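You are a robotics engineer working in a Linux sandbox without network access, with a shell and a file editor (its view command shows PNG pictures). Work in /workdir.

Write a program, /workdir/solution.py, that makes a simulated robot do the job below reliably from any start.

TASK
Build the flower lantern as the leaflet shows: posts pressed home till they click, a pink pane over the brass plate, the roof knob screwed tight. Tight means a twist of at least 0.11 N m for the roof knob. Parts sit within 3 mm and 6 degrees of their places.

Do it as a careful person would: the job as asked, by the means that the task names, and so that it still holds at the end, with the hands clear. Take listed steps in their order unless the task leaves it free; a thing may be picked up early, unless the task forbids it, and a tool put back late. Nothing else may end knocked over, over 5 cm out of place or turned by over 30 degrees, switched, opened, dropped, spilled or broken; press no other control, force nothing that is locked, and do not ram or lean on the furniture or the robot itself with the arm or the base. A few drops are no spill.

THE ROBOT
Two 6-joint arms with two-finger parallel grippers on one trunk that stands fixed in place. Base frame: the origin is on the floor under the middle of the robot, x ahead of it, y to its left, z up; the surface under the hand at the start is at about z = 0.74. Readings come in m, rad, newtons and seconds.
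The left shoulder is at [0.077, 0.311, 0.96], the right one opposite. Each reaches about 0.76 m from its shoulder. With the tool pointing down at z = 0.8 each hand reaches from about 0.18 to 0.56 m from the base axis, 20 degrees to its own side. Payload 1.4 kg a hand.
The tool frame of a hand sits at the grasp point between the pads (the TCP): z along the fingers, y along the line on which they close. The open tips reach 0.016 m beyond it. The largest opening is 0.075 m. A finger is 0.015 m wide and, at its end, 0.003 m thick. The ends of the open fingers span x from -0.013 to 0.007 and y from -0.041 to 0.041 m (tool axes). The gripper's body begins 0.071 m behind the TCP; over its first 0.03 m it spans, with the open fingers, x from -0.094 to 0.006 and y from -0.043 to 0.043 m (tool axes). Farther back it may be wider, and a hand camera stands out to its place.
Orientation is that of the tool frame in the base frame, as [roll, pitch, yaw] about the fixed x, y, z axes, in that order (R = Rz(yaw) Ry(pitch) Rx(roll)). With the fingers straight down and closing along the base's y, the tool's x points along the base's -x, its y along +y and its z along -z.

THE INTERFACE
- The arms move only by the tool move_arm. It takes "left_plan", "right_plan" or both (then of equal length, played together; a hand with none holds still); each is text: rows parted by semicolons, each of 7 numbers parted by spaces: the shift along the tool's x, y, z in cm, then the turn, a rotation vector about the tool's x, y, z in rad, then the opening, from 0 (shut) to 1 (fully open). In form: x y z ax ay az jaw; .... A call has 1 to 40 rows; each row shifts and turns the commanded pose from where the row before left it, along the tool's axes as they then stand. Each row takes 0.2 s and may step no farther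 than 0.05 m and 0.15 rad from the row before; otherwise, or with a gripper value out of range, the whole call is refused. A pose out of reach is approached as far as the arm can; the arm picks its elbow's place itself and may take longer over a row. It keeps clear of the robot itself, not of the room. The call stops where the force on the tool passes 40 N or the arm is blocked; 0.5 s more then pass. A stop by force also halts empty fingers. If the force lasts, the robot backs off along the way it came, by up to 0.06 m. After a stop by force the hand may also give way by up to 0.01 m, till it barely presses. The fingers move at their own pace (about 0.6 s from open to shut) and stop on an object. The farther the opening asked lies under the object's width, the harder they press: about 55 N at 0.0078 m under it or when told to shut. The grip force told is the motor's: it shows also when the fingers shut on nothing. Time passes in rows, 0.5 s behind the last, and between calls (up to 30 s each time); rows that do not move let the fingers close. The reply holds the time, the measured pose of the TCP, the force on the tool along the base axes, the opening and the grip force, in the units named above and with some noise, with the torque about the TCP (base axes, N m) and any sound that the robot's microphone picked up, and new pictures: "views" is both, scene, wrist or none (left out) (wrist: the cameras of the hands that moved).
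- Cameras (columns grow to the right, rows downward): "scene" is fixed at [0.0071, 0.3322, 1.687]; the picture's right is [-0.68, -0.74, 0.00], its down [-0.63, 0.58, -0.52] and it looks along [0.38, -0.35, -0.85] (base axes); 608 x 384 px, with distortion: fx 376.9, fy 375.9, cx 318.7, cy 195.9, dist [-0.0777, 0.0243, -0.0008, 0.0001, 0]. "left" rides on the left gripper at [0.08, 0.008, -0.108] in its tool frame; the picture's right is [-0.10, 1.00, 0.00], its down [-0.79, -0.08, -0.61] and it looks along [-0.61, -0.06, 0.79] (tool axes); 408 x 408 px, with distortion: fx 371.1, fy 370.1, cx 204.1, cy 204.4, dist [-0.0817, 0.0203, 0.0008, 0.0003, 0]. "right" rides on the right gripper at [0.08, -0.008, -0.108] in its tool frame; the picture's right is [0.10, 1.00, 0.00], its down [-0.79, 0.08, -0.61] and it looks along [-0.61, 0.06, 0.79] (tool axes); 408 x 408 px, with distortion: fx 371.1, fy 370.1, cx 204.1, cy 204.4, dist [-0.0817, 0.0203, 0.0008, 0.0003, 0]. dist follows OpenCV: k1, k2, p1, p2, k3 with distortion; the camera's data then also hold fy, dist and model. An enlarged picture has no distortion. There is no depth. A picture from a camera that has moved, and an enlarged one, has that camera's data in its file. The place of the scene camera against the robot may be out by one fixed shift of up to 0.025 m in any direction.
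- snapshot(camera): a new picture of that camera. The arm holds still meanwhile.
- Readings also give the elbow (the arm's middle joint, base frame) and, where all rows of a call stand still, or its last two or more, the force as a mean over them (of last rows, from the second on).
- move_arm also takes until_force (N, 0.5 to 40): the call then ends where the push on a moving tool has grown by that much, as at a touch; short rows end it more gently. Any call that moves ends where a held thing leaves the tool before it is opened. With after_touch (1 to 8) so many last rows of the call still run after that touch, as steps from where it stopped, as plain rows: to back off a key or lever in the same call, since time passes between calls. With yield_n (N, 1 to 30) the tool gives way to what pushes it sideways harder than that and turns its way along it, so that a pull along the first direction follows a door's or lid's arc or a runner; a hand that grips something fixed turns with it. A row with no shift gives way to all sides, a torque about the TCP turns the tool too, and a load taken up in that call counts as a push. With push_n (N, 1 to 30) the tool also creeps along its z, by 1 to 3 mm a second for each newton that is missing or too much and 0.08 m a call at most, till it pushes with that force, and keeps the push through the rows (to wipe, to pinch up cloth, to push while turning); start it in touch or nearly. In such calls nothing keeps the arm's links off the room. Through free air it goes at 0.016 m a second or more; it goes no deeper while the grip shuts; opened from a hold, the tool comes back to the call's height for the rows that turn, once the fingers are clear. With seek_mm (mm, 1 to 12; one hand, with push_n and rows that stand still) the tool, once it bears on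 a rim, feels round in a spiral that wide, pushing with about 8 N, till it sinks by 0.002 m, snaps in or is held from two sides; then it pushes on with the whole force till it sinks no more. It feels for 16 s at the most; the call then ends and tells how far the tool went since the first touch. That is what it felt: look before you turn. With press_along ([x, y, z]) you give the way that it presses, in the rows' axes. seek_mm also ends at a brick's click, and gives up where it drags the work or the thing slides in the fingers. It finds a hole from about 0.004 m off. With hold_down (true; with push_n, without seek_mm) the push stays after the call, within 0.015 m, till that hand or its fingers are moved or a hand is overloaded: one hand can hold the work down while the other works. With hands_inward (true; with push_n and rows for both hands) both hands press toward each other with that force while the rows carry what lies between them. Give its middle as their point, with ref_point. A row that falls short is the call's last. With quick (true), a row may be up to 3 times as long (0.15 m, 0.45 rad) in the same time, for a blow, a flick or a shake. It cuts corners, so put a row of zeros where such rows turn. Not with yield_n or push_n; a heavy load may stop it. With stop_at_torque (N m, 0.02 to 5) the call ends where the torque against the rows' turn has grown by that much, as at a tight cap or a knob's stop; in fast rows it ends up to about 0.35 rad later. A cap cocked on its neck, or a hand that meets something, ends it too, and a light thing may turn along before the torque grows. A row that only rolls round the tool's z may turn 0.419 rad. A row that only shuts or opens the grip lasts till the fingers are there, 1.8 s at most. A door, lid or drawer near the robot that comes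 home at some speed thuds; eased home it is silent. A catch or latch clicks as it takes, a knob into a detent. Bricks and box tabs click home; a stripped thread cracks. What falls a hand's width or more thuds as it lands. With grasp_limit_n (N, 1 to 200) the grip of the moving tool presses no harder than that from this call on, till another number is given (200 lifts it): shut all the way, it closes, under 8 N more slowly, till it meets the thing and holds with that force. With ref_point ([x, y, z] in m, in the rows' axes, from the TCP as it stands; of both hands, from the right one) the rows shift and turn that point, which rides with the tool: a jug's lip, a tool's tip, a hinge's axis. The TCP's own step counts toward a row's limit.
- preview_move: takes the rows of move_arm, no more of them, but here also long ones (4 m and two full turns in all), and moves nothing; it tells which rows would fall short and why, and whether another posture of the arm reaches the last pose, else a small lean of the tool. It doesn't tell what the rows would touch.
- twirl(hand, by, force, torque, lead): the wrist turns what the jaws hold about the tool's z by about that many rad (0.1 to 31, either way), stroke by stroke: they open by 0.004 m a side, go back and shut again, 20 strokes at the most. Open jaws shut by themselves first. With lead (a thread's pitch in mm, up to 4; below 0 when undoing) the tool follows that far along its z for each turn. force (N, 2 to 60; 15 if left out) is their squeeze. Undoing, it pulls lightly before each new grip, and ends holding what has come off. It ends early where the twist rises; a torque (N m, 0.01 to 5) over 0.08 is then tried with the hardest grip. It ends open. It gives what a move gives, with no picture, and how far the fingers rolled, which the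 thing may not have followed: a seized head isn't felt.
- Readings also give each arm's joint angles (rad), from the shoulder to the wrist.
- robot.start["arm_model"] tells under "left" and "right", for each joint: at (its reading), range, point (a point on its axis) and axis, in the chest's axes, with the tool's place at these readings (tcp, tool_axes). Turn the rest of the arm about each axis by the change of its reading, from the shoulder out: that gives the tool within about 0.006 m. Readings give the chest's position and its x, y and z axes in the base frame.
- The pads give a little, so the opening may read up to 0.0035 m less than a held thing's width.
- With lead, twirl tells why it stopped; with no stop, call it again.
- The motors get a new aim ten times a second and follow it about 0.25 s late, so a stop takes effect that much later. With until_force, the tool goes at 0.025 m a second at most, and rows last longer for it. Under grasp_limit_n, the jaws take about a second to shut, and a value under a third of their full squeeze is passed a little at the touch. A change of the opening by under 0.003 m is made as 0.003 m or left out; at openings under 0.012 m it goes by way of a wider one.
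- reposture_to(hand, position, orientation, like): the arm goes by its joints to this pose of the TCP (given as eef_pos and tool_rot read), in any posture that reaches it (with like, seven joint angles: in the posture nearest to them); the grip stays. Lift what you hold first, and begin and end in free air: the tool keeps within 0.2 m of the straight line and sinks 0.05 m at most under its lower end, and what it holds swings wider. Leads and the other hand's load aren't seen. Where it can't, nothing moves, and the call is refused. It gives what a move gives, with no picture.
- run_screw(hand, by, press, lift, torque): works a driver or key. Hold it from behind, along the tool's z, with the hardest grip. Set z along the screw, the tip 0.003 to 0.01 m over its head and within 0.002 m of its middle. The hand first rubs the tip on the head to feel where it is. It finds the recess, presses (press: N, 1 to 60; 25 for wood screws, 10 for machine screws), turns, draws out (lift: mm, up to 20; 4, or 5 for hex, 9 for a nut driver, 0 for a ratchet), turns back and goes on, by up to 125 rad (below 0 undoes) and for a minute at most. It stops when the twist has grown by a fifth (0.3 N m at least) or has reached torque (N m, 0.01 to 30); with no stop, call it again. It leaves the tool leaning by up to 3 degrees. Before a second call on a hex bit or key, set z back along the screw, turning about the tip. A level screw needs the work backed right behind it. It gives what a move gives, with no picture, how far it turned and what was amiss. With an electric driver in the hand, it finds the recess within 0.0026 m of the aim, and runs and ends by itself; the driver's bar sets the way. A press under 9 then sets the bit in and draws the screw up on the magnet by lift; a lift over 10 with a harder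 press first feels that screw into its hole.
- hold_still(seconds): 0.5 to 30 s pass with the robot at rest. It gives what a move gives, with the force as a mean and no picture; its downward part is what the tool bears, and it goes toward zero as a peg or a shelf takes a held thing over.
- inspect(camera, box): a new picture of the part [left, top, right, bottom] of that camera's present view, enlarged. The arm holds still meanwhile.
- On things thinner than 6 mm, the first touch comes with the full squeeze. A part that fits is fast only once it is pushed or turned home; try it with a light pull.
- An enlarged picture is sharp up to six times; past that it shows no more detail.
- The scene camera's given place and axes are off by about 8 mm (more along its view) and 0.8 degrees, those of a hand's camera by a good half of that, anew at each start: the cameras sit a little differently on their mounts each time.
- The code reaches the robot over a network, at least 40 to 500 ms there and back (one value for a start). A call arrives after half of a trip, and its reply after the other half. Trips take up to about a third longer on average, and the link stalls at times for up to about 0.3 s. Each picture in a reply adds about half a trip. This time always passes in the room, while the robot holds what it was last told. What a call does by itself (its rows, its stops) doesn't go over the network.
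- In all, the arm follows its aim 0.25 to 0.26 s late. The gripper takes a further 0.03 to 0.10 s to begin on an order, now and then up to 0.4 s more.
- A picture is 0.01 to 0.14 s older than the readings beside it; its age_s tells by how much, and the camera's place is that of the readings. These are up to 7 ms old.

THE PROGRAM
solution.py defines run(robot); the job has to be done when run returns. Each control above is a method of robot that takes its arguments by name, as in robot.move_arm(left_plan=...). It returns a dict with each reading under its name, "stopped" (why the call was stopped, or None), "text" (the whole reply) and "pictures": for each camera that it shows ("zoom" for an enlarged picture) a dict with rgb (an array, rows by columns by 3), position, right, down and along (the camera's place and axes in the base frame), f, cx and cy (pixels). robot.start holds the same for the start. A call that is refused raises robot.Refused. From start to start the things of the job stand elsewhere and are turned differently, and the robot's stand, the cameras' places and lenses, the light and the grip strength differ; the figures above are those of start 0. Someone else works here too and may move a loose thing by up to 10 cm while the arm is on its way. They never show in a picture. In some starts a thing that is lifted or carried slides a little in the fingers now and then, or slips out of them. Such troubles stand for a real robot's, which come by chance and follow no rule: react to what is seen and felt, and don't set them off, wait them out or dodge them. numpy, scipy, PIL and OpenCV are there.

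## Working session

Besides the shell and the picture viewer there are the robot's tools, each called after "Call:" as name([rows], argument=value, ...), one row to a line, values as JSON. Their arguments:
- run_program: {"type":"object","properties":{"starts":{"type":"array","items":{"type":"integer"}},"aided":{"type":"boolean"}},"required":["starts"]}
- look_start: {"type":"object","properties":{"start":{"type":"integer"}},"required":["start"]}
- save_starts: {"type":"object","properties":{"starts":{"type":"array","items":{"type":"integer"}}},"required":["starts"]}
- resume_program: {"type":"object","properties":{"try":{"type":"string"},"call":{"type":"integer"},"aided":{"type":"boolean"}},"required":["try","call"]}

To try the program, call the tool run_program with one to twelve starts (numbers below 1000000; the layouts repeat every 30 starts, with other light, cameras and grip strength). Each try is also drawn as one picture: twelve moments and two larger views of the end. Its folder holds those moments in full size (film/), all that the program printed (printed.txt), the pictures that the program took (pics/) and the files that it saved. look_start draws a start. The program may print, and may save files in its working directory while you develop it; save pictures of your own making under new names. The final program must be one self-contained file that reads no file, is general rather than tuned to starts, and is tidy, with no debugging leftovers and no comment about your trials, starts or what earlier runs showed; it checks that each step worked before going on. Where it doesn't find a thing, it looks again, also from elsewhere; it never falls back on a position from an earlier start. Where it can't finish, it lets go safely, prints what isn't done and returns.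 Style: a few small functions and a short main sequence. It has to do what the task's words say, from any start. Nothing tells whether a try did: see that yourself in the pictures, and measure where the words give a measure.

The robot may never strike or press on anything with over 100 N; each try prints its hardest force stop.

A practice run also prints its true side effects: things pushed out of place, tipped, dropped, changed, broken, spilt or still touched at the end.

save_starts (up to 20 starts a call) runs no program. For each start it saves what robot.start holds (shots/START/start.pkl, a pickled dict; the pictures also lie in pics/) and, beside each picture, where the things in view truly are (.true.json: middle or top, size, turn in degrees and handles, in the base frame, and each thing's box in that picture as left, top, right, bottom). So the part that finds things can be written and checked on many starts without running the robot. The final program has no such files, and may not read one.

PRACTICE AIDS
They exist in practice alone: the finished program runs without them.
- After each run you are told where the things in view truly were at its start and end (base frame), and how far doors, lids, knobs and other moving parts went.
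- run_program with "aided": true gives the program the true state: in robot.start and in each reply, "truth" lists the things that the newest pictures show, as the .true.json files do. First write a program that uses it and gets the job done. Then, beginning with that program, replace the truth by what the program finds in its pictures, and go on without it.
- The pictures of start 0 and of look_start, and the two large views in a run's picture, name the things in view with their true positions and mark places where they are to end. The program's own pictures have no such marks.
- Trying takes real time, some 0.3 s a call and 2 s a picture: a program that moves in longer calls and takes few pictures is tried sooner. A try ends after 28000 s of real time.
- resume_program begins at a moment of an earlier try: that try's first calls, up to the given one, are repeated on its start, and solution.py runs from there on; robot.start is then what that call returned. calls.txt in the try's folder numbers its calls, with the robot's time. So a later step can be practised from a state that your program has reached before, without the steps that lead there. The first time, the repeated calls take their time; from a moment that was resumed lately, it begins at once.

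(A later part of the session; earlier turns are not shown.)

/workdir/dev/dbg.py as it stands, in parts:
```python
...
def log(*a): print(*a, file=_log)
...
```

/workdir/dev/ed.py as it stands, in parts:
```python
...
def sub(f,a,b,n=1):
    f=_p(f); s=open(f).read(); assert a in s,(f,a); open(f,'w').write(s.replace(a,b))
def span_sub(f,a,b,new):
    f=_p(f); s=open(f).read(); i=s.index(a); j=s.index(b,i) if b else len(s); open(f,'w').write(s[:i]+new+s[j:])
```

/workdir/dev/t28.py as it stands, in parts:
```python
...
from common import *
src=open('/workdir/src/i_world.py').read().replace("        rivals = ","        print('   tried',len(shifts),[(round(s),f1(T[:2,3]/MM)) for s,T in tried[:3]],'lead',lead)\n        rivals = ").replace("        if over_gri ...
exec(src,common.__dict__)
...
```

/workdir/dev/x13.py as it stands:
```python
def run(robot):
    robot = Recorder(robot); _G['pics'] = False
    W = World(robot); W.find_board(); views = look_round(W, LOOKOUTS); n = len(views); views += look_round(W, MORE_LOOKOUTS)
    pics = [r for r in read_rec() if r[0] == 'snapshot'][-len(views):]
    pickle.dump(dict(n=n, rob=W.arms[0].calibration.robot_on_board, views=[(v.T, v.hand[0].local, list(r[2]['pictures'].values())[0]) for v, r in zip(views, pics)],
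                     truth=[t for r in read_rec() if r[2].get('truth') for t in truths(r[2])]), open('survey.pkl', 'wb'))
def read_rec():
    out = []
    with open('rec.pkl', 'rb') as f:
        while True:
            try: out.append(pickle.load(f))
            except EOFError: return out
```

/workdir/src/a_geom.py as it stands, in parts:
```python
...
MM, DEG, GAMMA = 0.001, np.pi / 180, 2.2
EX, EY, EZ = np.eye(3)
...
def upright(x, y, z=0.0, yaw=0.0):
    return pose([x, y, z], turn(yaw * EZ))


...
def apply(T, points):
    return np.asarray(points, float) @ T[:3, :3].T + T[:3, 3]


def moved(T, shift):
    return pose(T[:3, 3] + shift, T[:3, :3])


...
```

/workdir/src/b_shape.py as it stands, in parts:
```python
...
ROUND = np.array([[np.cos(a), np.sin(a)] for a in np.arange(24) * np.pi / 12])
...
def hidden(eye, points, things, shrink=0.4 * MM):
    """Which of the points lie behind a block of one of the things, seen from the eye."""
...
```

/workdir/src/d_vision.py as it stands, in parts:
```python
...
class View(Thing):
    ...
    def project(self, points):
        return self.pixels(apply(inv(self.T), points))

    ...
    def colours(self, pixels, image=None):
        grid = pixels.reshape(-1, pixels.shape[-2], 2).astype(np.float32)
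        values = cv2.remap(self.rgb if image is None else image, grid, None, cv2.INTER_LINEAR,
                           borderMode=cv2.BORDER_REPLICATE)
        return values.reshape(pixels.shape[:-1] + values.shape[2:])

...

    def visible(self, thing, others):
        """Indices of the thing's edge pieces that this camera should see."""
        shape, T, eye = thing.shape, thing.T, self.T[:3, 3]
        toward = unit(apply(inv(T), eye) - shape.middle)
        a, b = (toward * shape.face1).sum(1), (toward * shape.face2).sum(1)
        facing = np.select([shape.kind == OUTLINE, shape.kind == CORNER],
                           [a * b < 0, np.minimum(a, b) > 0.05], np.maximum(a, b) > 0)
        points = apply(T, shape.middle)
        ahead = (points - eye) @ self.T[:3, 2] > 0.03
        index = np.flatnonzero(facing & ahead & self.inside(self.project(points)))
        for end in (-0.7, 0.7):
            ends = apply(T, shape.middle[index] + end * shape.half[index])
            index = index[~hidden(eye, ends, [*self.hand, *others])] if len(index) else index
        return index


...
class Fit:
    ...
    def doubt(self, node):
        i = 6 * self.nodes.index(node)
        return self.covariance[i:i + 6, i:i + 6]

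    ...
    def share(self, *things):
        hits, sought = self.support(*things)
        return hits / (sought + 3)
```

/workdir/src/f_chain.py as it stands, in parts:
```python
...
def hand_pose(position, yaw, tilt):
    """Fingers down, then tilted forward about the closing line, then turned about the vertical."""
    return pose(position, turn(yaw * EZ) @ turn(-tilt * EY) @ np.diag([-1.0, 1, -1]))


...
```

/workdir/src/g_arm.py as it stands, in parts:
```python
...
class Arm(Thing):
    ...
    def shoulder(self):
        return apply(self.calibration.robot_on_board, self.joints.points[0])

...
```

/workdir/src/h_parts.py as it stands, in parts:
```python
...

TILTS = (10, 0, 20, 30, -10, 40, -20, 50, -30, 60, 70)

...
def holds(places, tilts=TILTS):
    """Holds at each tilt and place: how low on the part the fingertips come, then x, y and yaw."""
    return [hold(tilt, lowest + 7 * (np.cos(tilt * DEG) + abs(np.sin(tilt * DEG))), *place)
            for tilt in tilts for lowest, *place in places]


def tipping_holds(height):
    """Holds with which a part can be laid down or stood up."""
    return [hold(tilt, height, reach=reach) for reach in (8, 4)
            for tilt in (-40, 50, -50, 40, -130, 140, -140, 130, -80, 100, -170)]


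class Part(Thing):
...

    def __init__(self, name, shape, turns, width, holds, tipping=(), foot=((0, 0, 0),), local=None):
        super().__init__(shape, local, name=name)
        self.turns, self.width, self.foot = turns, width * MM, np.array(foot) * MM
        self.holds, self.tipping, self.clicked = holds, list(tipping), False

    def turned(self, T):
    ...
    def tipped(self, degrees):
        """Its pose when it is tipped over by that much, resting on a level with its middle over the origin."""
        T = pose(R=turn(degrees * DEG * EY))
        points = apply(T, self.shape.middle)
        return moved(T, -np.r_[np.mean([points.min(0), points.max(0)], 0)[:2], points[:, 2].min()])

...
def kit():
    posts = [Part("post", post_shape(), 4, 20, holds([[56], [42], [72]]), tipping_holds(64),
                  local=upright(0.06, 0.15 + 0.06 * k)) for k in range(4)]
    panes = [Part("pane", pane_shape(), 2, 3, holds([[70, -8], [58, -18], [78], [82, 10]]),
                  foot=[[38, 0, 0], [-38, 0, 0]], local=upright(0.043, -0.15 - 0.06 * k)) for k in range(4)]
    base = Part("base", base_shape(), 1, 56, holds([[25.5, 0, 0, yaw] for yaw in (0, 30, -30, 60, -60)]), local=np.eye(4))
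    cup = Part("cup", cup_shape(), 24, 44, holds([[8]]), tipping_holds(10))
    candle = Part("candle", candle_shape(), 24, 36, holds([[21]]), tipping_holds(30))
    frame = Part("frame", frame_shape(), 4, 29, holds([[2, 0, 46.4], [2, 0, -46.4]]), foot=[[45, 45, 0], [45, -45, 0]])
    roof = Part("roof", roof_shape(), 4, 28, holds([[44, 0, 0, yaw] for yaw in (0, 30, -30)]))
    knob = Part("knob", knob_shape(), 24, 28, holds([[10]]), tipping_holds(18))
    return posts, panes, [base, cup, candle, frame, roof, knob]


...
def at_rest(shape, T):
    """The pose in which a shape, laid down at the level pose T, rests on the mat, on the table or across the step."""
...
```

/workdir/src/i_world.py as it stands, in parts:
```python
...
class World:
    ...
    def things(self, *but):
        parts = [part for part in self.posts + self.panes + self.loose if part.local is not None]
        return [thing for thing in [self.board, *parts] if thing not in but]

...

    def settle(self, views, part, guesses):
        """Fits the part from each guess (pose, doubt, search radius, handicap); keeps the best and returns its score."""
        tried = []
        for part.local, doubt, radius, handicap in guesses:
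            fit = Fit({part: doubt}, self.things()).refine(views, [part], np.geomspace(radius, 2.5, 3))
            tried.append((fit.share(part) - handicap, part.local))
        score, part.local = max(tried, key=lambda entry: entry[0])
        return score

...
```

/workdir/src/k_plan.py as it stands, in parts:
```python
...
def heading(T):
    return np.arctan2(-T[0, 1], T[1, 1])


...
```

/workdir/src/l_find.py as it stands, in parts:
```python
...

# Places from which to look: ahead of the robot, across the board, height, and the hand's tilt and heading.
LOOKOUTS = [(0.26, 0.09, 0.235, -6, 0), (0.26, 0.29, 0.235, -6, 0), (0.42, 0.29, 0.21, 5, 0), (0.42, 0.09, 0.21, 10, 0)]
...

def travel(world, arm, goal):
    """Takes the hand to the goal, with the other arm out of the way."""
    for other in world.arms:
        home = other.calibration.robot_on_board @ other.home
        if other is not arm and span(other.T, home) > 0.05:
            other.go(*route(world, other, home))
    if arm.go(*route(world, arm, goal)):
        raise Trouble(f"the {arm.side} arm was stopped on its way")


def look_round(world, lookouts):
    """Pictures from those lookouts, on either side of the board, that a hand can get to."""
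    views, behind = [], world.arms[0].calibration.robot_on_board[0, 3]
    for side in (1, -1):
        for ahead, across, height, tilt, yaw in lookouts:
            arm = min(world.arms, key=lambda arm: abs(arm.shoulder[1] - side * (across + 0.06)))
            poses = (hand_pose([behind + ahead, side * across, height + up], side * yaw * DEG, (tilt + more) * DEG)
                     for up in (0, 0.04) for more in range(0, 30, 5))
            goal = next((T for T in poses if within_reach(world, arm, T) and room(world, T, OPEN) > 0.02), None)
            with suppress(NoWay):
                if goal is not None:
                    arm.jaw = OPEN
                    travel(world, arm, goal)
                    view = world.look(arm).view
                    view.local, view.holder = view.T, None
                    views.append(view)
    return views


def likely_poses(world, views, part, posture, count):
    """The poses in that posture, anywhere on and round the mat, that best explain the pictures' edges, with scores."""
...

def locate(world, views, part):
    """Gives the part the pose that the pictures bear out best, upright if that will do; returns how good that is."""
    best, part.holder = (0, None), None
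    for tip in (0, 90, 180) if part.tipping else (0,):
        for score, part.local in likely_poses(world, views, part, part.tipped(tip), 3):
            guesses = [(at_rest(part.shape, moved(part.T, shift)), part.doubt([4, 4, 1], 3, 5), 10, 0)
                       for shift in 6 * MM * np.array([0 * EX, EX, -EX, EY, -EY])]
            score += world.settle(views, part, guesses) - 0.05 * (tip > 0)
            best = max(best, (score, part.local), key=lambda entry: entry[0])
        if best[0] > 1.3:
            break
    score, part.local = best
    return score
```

View /workdir/v/a.png

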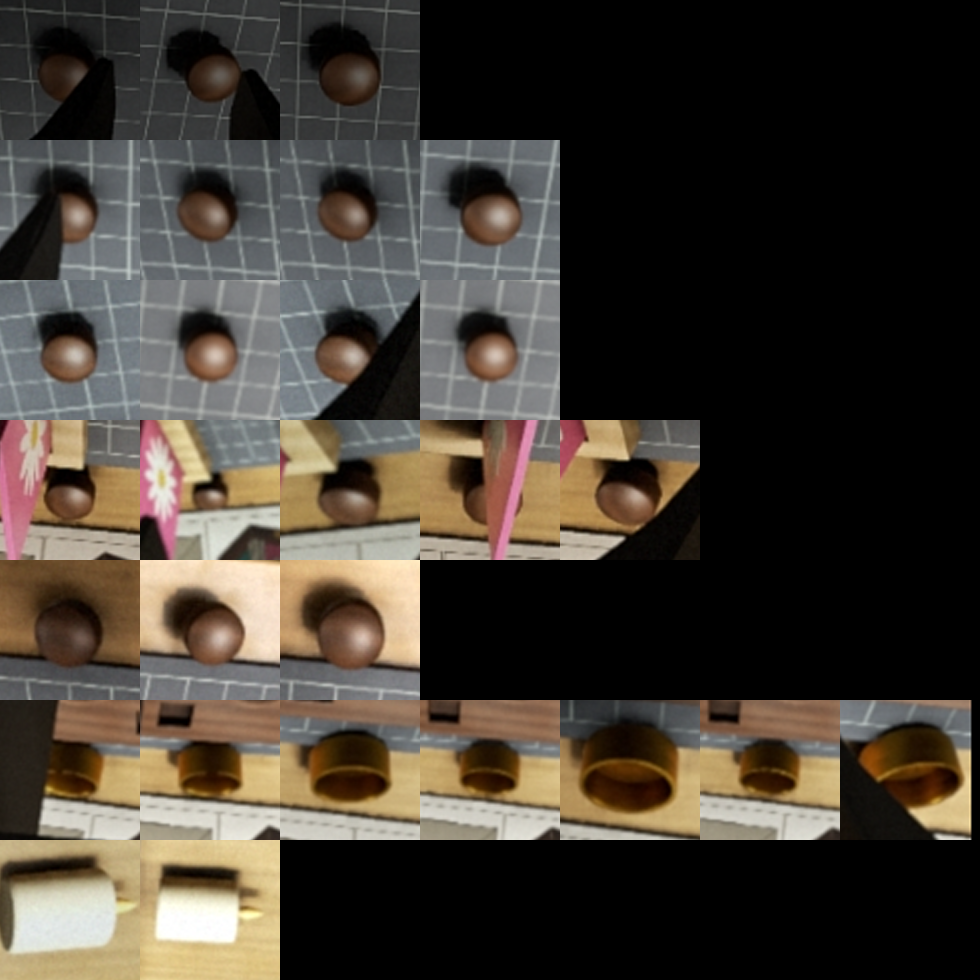

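```bash
cd /workdir/dev; python3 - <<'EOF'
from ed import *
sub('d_vision.py','''    def visible(self, thing''','''    def hue(self, points, weights, others):
        """A weighted sum of the logarithms of red, green and blue at those of the points that are in sight."""
        pixels = self.project(points)
        seen = self.inside(pixels) & ~hidden(self.T[:3, 3], points, [*self.hand, *others])
        return np.log(self.colours(pixels) + 15)[seen] @ weights

    def visible(self, thing''')
sub('i_world.py','''            tried.append((fit.share(part) - handicap, part.local))
''','''            tried.append((fit.share(part) + self.stands_out(views, part) - handicap, part.local))
''')
sub('i_world.py','''    def settle(self''','''    def stands_out(self, views, part):
        """A bonus, from -0.15 to 0.15, for as much of the part as has more of its tint than the ground round it."""
        if part.tint is None:
            return 0
        middle, others, tinted = apply(part.T, part.centre), self.things(part), [0.0]
        for view in views:
            disc = part.width / 2 * ROUND @ view.T[:3, :2].T
            around = view.hue(middle + 1.5 * disc, part.tint, others)
            if len(around) > 8:
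                inside = view.hue(middle + np.r_[0.45 * disc, 0.8 * disc], part.tint, others)
                tinted += list(np.clip((inside - np.median(around)) / 0.12, 0, 1))
        return 0.3 * (np.mean(tinted) - 0.5)

    def settle(self''')
sub('h_parts.py','''foot=((0, 0, 0),), local=None):''','''foot=((0, 0, 0),), local=None, tint=None):''')
sub('h_parts.py','''        self.holds, self.tipping, self.clicked = holds, list(tipping), False
''','''        self.holds, self.tipping, self.tint, self.clicked = holds, list(tipping), tint, False
        self.centre = shape.middle.mean(0)
''')
sub('h_parts.py','''holds([[10]]), tipping_holds(18))''','''holds([[10]]), tipping_holds(18), tint=BROWN)''')
sub('h_parts.py','''TILTS = (''','''BROWN, PINK, BRASS = np.array([[1, -1.5, 0.5], [1, -1, 0], [0, 1, -1]])
TILTS = (''')
span_sub('l_find.py','def locate',None,'''def resting(part, T, handicap=0):
    """Guesses for a part that has come to rest near the level pose T."""
    part.local = T
    return [(at_rest(part.shape, moved(T, shift)), part.doubt([4, 4, 1], 3, 5), 10, handicap)
            for shift in 6 * MM * np.array([0 * EX, EX, -EX, EY, -EY])]


def locate(world, views, part):
    """Gives the part the pose that the pictures bear out best, upright if that will do; returns how good that is."""
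    tried, part.holder = [], None
    for tip in (0, 90) if part.tipping and part.shape.radius > 0.04 else (0,):
        if not any(score > 1.15 for score, _ in tried):
            for score, T in likely_poses(world, views, part, part.tipped(tip), 4):
                tried.append((score + world.settle(views, part, resting(part, T, 0.1 * (tip > 0))), part.local))
    score, part.local = max(tried, key=lambda entry: entry[0])
    if part.tipping and part.shape.radius <= 0.04:
        x, y, _ = apply(part.T, part.centre)
        postures = [part.tipped(180)] + [upright(0, 0, 0, k * np.pi / 6) @ part.tipped(90) for k in range(12)]
        guesses = [(part.local, part.doubt([1, 1, 1], 1, 1), 4, 0)]
        world.settle(views, part, guesses + [guess for T in postures for guess in resting(part, moved(T, [x, y, 0]), 0.15)])
    return score
''')
span_sub('l_find.py','# Places from which','def travel','''# Places from which to look: the hand's x, y and z on the board, and its heading.
LOOKOUTS = [(-0.06, 0.1, 0.21, 0), (-0.06, 0.3, 0.21, 0), (-0.14, 0.38, 0.22, 0), (-0.21, 0.3, 0.23, 0),
            (-0.14, 0.2, 0.22, 0), (-0.21, 0.1, 0.23, 0), (-0.14, 0.01, 0.22, 0)]
MORE_LOOKOUTS = [(-0.02, 0.02, 0.17, 0), (-0.02, 0.2, 0.17, 0), (-0.1, 0.42, 0.2, -25), (-0.18, 0.3, 0.18, -30),
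                 (-0.18, 0.1, 0.18, 30)]


''')
span_sub('l_find.py','    views, behind = ','            goal = next(','''    views = []
    for side in (1, -1):
        for x, y, z, yaw in lookouts:
            arm = min(world.arms, key=lambda arm: abs(arm.shoulder[1] - side * (y + 0.1)))
            poses = (hand_pose([x, side * y, z + up], side * yaw * DEG, tilt * DEG) for up in (0, 0.04) for tilt in range(0, 30, 5))
''')
EOF
python3 - <<'EOF'
from common import *
for p in kit()[2]+kit()[0][:1]: print(p.name,p.shape.radius,p.centre/MM)
EOF
sed -i 's/views += look_round(W, MORE_LOOKOUTS)/views += []/' x13.py; ./build.py dbg.py x13.py
```

```text
base 0.09539538772917693 [-0.   -0.   19.26]
cup 0.029593141941368018 [-0.   -0.    9.29]
candle 0.061010073896713604 [-0.   -0.   23.16]
frame 0.08637906285668999 [-0.    0.    6.35]
roof 0.09348946464709272 [ 0.    0.   30.37]
knob 0.029240709130845182 [-0.    0.   14.88]
post 0.1180209118639278 [-0.    0.   72.73]
```

Call:
run_program(starts=[70,79], aided=true)

```text
start 70: the program ran to its end; ended at 58 s after 37 calls; force stops 0; side effects: none; picture: runs/034_start70/film.png
truly, at the start (base frame, m): candle cup middle [0.288, -0.077, 0.758], turned -70.0 degrees; battery candle middle [0.418, 0.143, 0.778], turned 136.0 degrees; flower pane middle [0.486, -0.252, 0.797], turned 0.0 degrees; flower pane middle [0.486, -0.312, 0.797], turned 0.0 degrees; flower pane middle [0.486, -0.432, 0.797], turned 0.0 degrees; flower pane middle [0.486, -0.372, 0.797], turned 0.0 degrees; top frame middle [0.304, 0.139, 0.753], turned 91.0 degrees; lantern roof middle [0.323, -0.273, 0.783], turned 143.0 degrees; lantern post middle [0.503, 0.23, 0.807], turned -90.0 degrees; lantern post middle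 [0.503, 0.17, 0.807], turned -90.0 degrees; lantern post middle [0.503, 0.11, 0.807], turned -90.0 degrees; lantern post middle [0.503, 0.05, 0.807], turned -90.0 degrees; roof knob middle [0.593, -0.188, 0.754], turned 170.0 degrees; work board middle [0.398, -0.1, 0.753], turned -90.0 degrees; lantern base middle [0.443, -0.1, 0.763], turned -90.0 degrees
truly, at the end (base frame, m): candle cup middle [0.288, -0.077, 0.758], turned -70.0 degrees; battery candle middle [0.418, 0.143, 0.778], turned 136.0 degrees; flower pane middle [0.486, -0.252, 0.797], turned 0.0 degrees; flower pane middle [0.486, -0.312, 0.797], turned 0.0 degrees; flower pane middle [0.486, -0.432, 0.797], turned 0.0 degrees; flower pane middle [0.486, -0.372, 0.797], turned 0.0 degrees; top frame middle [0.304, 0.139, 0.753], turned 91.0 degrees; lantern roof middle [0.323, -0.273, 0.783], turned 143.0 degrees; lantern post middle [0.503, 0.23, 0.807], turned -90.0 degrees; lantern post middle [0.503, 0.17, 0.807], turned -90.0 degrees; lantern post middle [0.503, 0.11, 0.807], turned -90.0 degrees; lantern post middle [0.503, 0.05, 0.807], turned -90.0 degrees; roof knob middle [0.593, -0.188, 0.754], turned 170.0 degrees; work board middle [0.398, -0.1, 0.753], turned -90.0 degrees; lantern base middle [0.443, -0.1, 0.763], turned -90.0 degrees; lantern leaflet middle [0.713, -0.198, 0.873], turned -83.0 degrees

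start 79: the program ran to its end; ended at 62 s after 37 calls; force stops 0; side effects: none; picture: runs/034_start79/film.png
truly, at the start (base frame, m): candle cup middle [0.465, 0.02, 0.758], turned 1.0 degrees; battery candle middle [0.513, 0.324, 0.758], turned -179.0 degrees; flower pane middle [0.536, -0.252, 0.797], turned 0.0 degrees; flower pane middle [0.536, -0.312, 0.797], turned 0.0 degrees; flower pane middle [0.536, -0.432, 0.797], turned 0.0 degrees; flower pane middle [0.536, -0.372, 0.797], turned 0.0 degrees; top frame middle [0.37, 0.263, 0.753], turned 176.0 degrees; lantern roof middle [0.372, -0.416, 0.783], turned -167.0 degrees; lantern post middle [0.553, 0.23, 0.807], turned -90.0 degrees; lantern post middle [0.553, 0.17, 0.807], turned -90.0 degrees; lantern post middle [0.553, 0.11, 0.807], turned -90.0 degrees; lantern post middle [0.553, 0.05, 0.807], turned -90.0 degrees; roof knob middle [0.363, -0.062, 0.762], turned 83.0 degrees; work board middle [0.448, -0.1, 0.753], turned -90.0 degrees; lantern base middle [0.493, -0.1, 0.763], turned -90.0 degrees; lantern leaflet middle [0.716, -0.14, 0.873], turned -92.0 degrees
truly, at the end (base frame, m): candle cup middle [0.465, 0.02, 0.758], turned 1.0 degrees; battery candle middle [0.513, 0.324, 0.758], turned -179.0 degrees; flower pane middle [0.536, -0.252, 0.797], turned 0.0 degrees; flower pane middle [0.536, -0.312, 0.797], turned 0.0 degrees; flower pane middle [0.536, -0.432, 0.797], turned 0.0 degrees; flower pane middle [0.536, -0.372, 0.797], turned 0.0 degrees; top frame middle [0.37, 0.263, 0.753], turned 176.0 degrees; lantern roof middle [0.372, -0.416, 0.783], turned -167.0 degrees; lantern post middle [0.553, 0.23, 0.807], turned -90.0 degrees;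 lantern post middle [0.553, 0.17, 0.807], turned -90.0 degrees; lantern post middle [0.553, 0.11, 0.807], turned -90.0 degrees; lantern post middle [0.553, 0.05, 0.807], turned -90.0 degrees; roof knob middle [0.363, -0.062, 0.762], turned 83.0 degrees; work board middle [0.448, -0.1, 0.753], turned -90.0 degrees; lantern base middle [0.493, -0.1, 0.763], turned -90.0 degrees; lantern leaflet middle [0.716, -0.14, 0.873], turned -92.0 degrees
```

```bash
cd /workdir; ls; ls src dev runs | head -150; wc -l src/*.py
```

```text
dev
pics
runs
shots
solution.py
src
start0
v
dev:
__pycache__
all.sh
build.py
calls.py
common.py
dbg.py
ed.py
fake.py
kin.py
lay.py
lg
lib0.py
loc.pkl
models0.py
mont.py
plot.py
resid.py
sv.py
t1.py
t10.py
t11.py
t12.py
t13.py
t14.py
t15.py
t16.py
t17.py
t18.py
t19.py
t2.py
t20.py
t21.py
t22.py
t23.py
t24.py
t25.py
t26.py
t27.py
t28.py
t29.py
t3.py
t30.py
t4.py
t5.py
t6.py
t7.py
t8.py
t9.py
tr.py
tru.py
x1.py
x10.py
x11.py
x12.py
x13.py
x2.py
x3.py
x4.py
x5.py
x6.py
x7.py
x8.py
x9.py

runs:
002_start1
004_start19
005_start19
006_start22
007_start15
007_start22
007_start3
008_start22
009_start18
009_start28
010_start18
010_start2
010_start28
011_start0
012_start0
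012_start10
013_start10
014_start21
015_start24
016_start23
017_start23
018_start23
019_start23
020_start23
021_start23
022_start23
023_start23
024_start23
025_start23
026_start23
027_start23
028_start23
029_start23
030_start23
031_start23
032_start23
033_start30
033_start31
033_start32
033_start33
033_start35
033_start40
033_start43
033_start48
033_start49
033_start52
034_start70
034_start79

src:
a_geom.py
b_shape.py
c_kit.py
d_vision.py
e_grid.py
f_chain.py
g_arm.py
h_parts.py
i_world.py
k_plan.py
l_find.py
m_handle.py
   87 src/a_geom.py
  114 src/b_shape.py
  151 src/c_kit.py
  185 src/d_vision.py
   65 src/e_grid.py
  109 src/f_chain.py
  117 src/g_arm.py
  103 src/h_parts.py
  110 src/i_world.py
  189 src/k_plan.py
   84 src/l_find.py
  298 src/m_handle.py
 1612 total
```

```bash
cd /workdir; cat src/a_geom.py src/b_shape.py src/c_kit.py
```

```text
import math
from contextlib import suppress
from functools import cache

import cv2
import numpy as np
from scipy.linalg import block_diag
from scipy.ndimage import gaussian_filter1d
from scipy.optimize import linprog
from scipy.spatial import ConvexHull
from scipy.spatial.transform import Rotation

MM, DEG, GAMMA = 0.001, np.pi / 180, 2.2
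EX, EY, EZ = np.eye(3)


class Trouble(Exception):
    """A step did not work."""


class NoWay(Trouble):
    """No arm can make a move."""


class Lost(Trouble):
    """A part is not where it was thought to be."""


# ---------------------------------------------------------------- geometry

def turn(vector):
    return cv2.Rodrigues(np.array(vector, float))[0]


def turn_vector(R):
    return Rotation.from_matrix(R[:3, :3]).as_rotvec()


def pose(position=(0, 0, 0), R=np.eye(3)):
    T = np.eye(4)
    T[:3, :3], T[:3, 3] = R, position
    return T


def upright(x, y, z=0.0, yaw=0.0):
    return pose([x, y, z], turn(yaw * EZ))


def inv(T):
    return pose(-T[:3, :3].T @ T[:3, 3], T[:3, :3].T)


def apply(T, points):
    return np.asarray(points, float) @ T[:3, :3].T + T[:3, 3]


def moved(T, shift):
    return pose(T[:3, 3] + shift, T[:3, :3])


def nudge(step):
    """The pose of a small step: three shifts, then a rotation vector."""
    return pose(step[:3], turn(step[3:]))


def step_of(T):
    return np.r_[T[:3, 3], turn_vector(T)]


def unit(v):
    return v / np.maximum(np.linalg.norm(v, axis=-1, keepdims=True), 1e-12)


def spread(shift_mm, turn_deg):
    return np.r_[np.broadcast_to(shift_mm, 3) * MM, np.broadcast_to(turn_deg, 3) * DEG]


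def yaw_of(T):
    return np.arctan2(T[1, 0] - T[0, 1], T[0, 0] + T[1, 1])


def lean_of(T):
    return np.arccos(np.clip(T[2, 2], -1, 1))


def wrap(angle, period):
    return (angle + period / 2) % period - period / 2


# ---------------------------------------------------------------- shapes of the things

CREASE, OUTLINE, CORNER, RULING = range(4)
SQUARE = np.array([[1.0, 1], [-1, 1], [-1, -1], [1, -1]])
ROUND = np.array([[np.cos(a), np.sin(a)] for a in np.arange(24) * np.pi / 12])


class Shape:
    """Short pieces of a thing's edges, and convex blocks that hide what is behind them. Built in mm."""

    def __init__(self):
        self.rows, self.blocks = [], []

    def line(self, a, b, face1=EZ, face2=EZ, kind=CREASE, piece=6):
        a, b = np.array(a, float), np.array(b, float)
        n = max(1, round(np.linalg.norm(b - a) / piece))
        for i in range(n):
            middle = a + (b - a) * (i + 0.5) / n
            self.rows.append(np.r_[middle * MM, (b - a) / (2 * n) * MM, face1, face2, kind])

    def surface(self, outline, profile, at=(0, 0), piece=6, smooth=False):
        """Sweeps a profile of (half width, height) round an outline; the material is on the profile's left."""
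        rings = [np.c_[outline * width + at, np.full(len(outline), z)] for width, z in profile]
        faces = [unit(np.cross(np.roll(a + b, -1, 0) - a - b, b - a)) for a, b in zip(rings, rings[1:])]
        for i in range(len(outline)):
            for k, face in enumerate(faces):
                if abs(face[i, 2]) < 0.99:
                    kind = CREASE if len(outline) == 4 else OUTLINE
                    self.line(rings[k][i], rings[k + 1][i], face[i - 1], face[i], kind, piece)
            j = (i + 1) % len(outline)
            for k in range(1, len(faces)):
                one, two = faces[k - 1][i], faces[k][i]
                bulges = one @ (rings[k + 1][i] - rings[k][i]) < 0
                kind = OUTLINE if smooth or one @ two > 0.87 else CREASE if bulges else CORNER
                self.line(rings[k][i], rings[k][j], one, two, kind, piece)

    def block(self, outline, low, high, at=(0, 0)):
        outline = outline[::3] if len(outline) > 12 else outline
        a, b = (np.c_[outline * width + at, np.full(len(outline), z)] * MM for width, z in (low, high))
        normals = np.r_[unit(np.cross(np.roll(a + b, -1, 0) - a - b, b - a)), [-EZ, EZ]]
        self.blocks.append((normals, (normals * np.r_[a, a[:1], b[:1]]).sum(1)))

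    def solid(self, outline, profile, at=(0, 0), piece=6, smooth=False):
        self.surface(outline, [(0, profile[0][1])] + profile + [(0, profile[-1][1])], at, piece, smooth)
        for low, high in zip(profile, profile[1:]):
            if high[1] > low[1]:
                self.block(outline, low, high, at)

    def hole(self, outline, width, z, at=(0, 0), piece=6, face=EZ):
        ring = np.c_[outline * width + at, np.full(len(outline), z)]
        for a, b in zip(ring, np.roll(ring, -1, 0)):
            self.line(a, b, face, face, piece=piece)

    def hull(self, points):
        planes = np.unique(ConvexHull(np.array(points) * MM).equations.round(6), axis=0)
        self.blocks.append((planes[:, :3], -planes[:, 3]))

    def done(self):
        rows = np.array(self.rows).reshape(-1, 13)
        self.middle, self.half, self.face1, self.face2 = (rows[:, i:i + 3] for i in (0, 3, 6, 9))
        self.kind = rows[:, 12].astype(int)
        self.normals = np.concatenate([np.zeros((0, 3))] + [normals for normals, _ in self.blocks])
        self.offsets = np.concatenate([[]] + [offsets for _, offsets in self.blocks])
        self.firsts = np.cumsum([0] + [len(offsets) for _, offsets in self.blocks])[:-1]
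        self.radius = np.linalg.norm(self.middle, axis=1).max() if len(rows) else np.inf
        return self


class Thing:
    """A shape at a pose, given in the board's frame or in that of its holder."""

    def __init__(self, shape, local, holder=None, name=""):
        self.shape, self.local, self.holder, self.name = shape, local, holder, name

    @property
    def T(self):
        return self.holder.T @ self.local if self.holder else self.local

    def chain(self):
        return [self] + (self.holder.chain() if self.holder else [])


def hidden(eye, points, things, shrink=0.4 * MM):
    """Which of the points lie behind a block of one of the things, seen from the eye."""
    covered = np.zeros(len(points), bool)
    for thing in things:
        shape, back = thing.shape, inv(thing.T)
        if not shape.blocks:
            continue
        origin = apply(back, eye)
        slope = (apply(back, points) - origin) @ shape.normals.T + 1e-12
        crossing = (shape.offsets - shrink - shape.normals @ origin) / slope
        enter = np.maximum.reduceat(np.where(slope < 0, crossing, 0), shape.firsts, axis=1)
        leave = np.minimum.reduceat(np.where(slope > 0, crossing, 1), shape.firsts, axis=1)
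        covered |= (np.maximum(enter, 0) < np.minimum(leave, 1)).any(1)
    return covered


def gaps(points, thing):
    """How far each of the points is from the thing's nearest block, or a little less."""
    beyond = apply(inv(thing.T), points) @ thing.shape.normals.T - thing.shape.offsets
    return np.maximum.reduceat(beyond, thing.shape.firsts, axis=1).min(1)


def clearance(points, radii, things, enough=0.03):
    """The least room between balls round the points and the things."""
    room, middle = enough, points.mean(0)
    extent = (np.linalg.norm(points - middle, axis=1) + radii).max()
    for thing in things:
        if math.dist(middle, thing.T[:3, 3]) < extent + thing.shape.radius + room:
            room = min(room, (gaps(points, thing) - radii).min())
    return room


# The board's frame has its origin on the mat, midway between the two racks, x away from the robot.
GRID, GRID_START = 20 * MM, np.array([-185.15, -360.15]) * MM
MAT_MIDDLE, MAT_HALF, MAT_THICK = np.array([-45, 0]) * MM, np.array([150, 380]) * MM, 8 * MM
DECK, PITCH = 24 * MM, 45 * MM


def board_shape():
    s = Shape()
    for i in range(15):
        for j in range(37):
            corner = np.r_[GRID_START / MM + [20 * i, 20 * j], 0.1]
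            for way in [EX] * (i < 14) + [EY] * (j < 36):
                s.line(corner + 3 * way, corner + 17 * way, kind=RULING, piece=20)
    s.solid(SQUARE * MAT_HALF / MM, [(1, -8), (1, 0)], MAT_MIDDLE / MM, piece=15)
    s.solid(SQUARE * [20, 112], [(1, 0), (1, 14)], (60, 240), piece=9)
    s.solid(SQUARE * [48, 108], [(1, 0), (1, 17.7)], (43.2, -240.2), piece=9)
    return s.done()


def base_shape():
    s = Shape()
    s.solid(SQUARE, [(65.8, 0), (65.8, 24)])
    for corner in SQUARE * PITCH / MM:
        s.hole(SQUARE, 10.75, 24, corner, piece=4)
    s.surface(ROUND, [(40, 24), (28.1, 24), (28.1, 30.2), (22.7, 30.2), (22.7, 24)], piece=9)
    s.block(ROUND, (28.1, 24), (28.1, 30))
    return s.done()


def cup_shape():
    s = Shape()
    s.solid(ROUND, [(20, 0), (22, 2), (22, 20)], piece=9)
    s.hole(ROUND, 20.2, 20)
    return s.done()


def candle_shape():
    s = Shape()
    s.solid(ROUND, [(16.5, 0), (18, 1.5), (18, 44)], piece=9)
    s.solid(ROUND[::3], [(2.2, 45), (3.8, 51), (1.2, 61)], piece=9)
    return s.done()


def post_shape():
    s = Shape()
    for quarter in range(4):
        R = turn(quarter * np.pi / 2 * EZ)
        top = np.array([[9.9, -9.9, 110], [9.9, -2.5, 110], [6, -2.5, 110], [6, 2.5, 110], [9.9, 2.5, 110],
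                        [9.9, 9.9, 110]]) @ R.T
        for a, b in zip(top, top[1:]):
            s.line(a, b, piece=4)
        for corner, face, low in ((top[1], EX, 10), (top[4], EX, 10), (top[5], EY, 2)):
            s.line([*corner[:2], low], corner, R @ EX, R @ face, piece=8)
        s.line(top[0] - 108 * EZ, top[5] - 108 * EZ, R @ EX, -EZ, piece=4)
    s.block(SQUARE, (9.9, 0), (9.9, 110))
    s.solid(ROUND[::2], [(4, 110), (4, 116.2), (2.3, 118)])
    return s.done()


def pane_shape():
    s = Shape()
    s.solid(SQUARE * [38, 1.5], [(1, 0), (1, 98)])
    return s.done()


def frame_shape():
    s = Shape()
    s.surface(SQUARE, [(32, 0), (60.8, 0), (60.8, 11), (32, 11), (32, 0), (60.8, 0)])
    for corner in SQUARE * PITCH / MM:
        s.hole(ROUND[::2], 5.2, 11, corner)
    for half, middle in (([14.4, 60.8], [46.4, 0]), ([60.8, 14.4], [0, 46.4])):
        for side in (-1, 1):
            s.block(SQUARE * half, (1, 0), (1, 11), side * np.array(middle))
    return s.done()


def roof_shape():
    s = Shape()
    s.solid(SQUARE, [(31, 0), (31, 7)], piece=15)
    s.solid(SQUARE, [(65.8, 7), (65.8, 11), (17, 41.8)])
    s.solid(ROUND, [(13.9, 41.8), (13.9, 61.6)])
    s.solid(ROUND[::2], [(3, 61.6), (3, 68.3), (2, 70)])
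    return s.done()


def knob_shape():
    s = Shape()
    s.solid(ROUND, [(9, 0), (9, 10), (14, 12.3), (14, 23.7), (8.5, 28)], piece=4, smooth=True)
    s.hole(ROUND[::2], 3.5, 0, face=-EZ)
    return s.done()


def room_shape():
    """The table, and a leaning wall where the leaflet stands."""
    s = Shape()
    s.block(SQUARE, (2000, -100), (2000, -8))
    s.hull([[x, y, z] for x, z in ((172, -8), (245, 265), (400, -8), (400, 265)) for y in (-450, 450)])
    return s.done()


def stand_shape():
    """The robot's own stand and shoulders, in the robot's frame, with the margin that its arms keep from them."""
    s = Shape()
    s.block(SQUARE * [163, 500], (1, 600), (1, 857))
    s.block(SQUARE * [120, 380], (1, 857), (1, 1000))
    return s.done()


# Along a finger: height in the tool's z, the x of its sloping edge, and its thickness.
FINGER = np.array([(16, -8, 3), (-11, -31, 7.5), (-36, -54, 18), (-60, -94, 30)])


def finger_outline():
    """The open fingers' outline as their own camera sees it, in the tool's frame."""
    s, toward = Shape(), unit(EX - EZ)
    for side in (-1, 1):
        corners = np.array([[7, 55.4, -36], [7, 44.9, -10.7], [7, 40.2, 16], [7, 37.5, 16], [-6.8, 37.75, 16],
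                            [-43.3, 39.5, -26]]) * [1, side, 1]
        for a, b in zip(corners, corners[1:]):
            s.line(a, b, toward, toward, piece=3.5)
    return s.done()


def hand_shape(opening):
    """The hand as blocks that hide things, a little larger than it is."""
    s = Shape()
    for side in (-1, 1):
        for levels in zip(FINGER, FINGER[1:]):
            s.hull([[x, side * (opening / MM / 2 + y), z + 1.5] for z, back, thick in levels
                    for x in (8.5, back - 2) for y in (-1, thick + 2)])
    s.block(SQUARE * [54, 57], (1, -101), (1, -58), (-44, 0))
    s.block(SQUARE, (34, -260), (34, -101), (-44, 0))
    return s.done()


def hand_balls():
    """Balls that cover the shut hand: x, y, z, radius, and the side to which the ball goes as the hand opens."""
    balls = []
    for z in np.r_[16:-12:-4, -12:-61:-8]:
        back, thick = (np.interp(-z, -FINGER[:, 0], FINGER[:, i]) for i in (1, 2))
        balls += [[x, side * y, z, 0, side] for x in np.linspace(7, back, int((7 - back) / 7) + 2)
                  for y in (0, thick) for side in (-1, 1)]
    balls += [[x, y, z, 17, 0] for x in np.linspace(-84, -4, 6) for y in np.linspace(-42, 42, 6) for z in (-75, -95)]
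    balls += [[-44, 0, z, 38, 0] for z in range(-125, -226, -25)]
    balls += [[x, 0, -116, 12, 0] for x in range(0, 71, 14)] + [[87, 0, -117, 26, 0]]
    return np.array(balls) * [MM, MM, MM, MM, 1]


HAND_BALLS = hand_balls()
```

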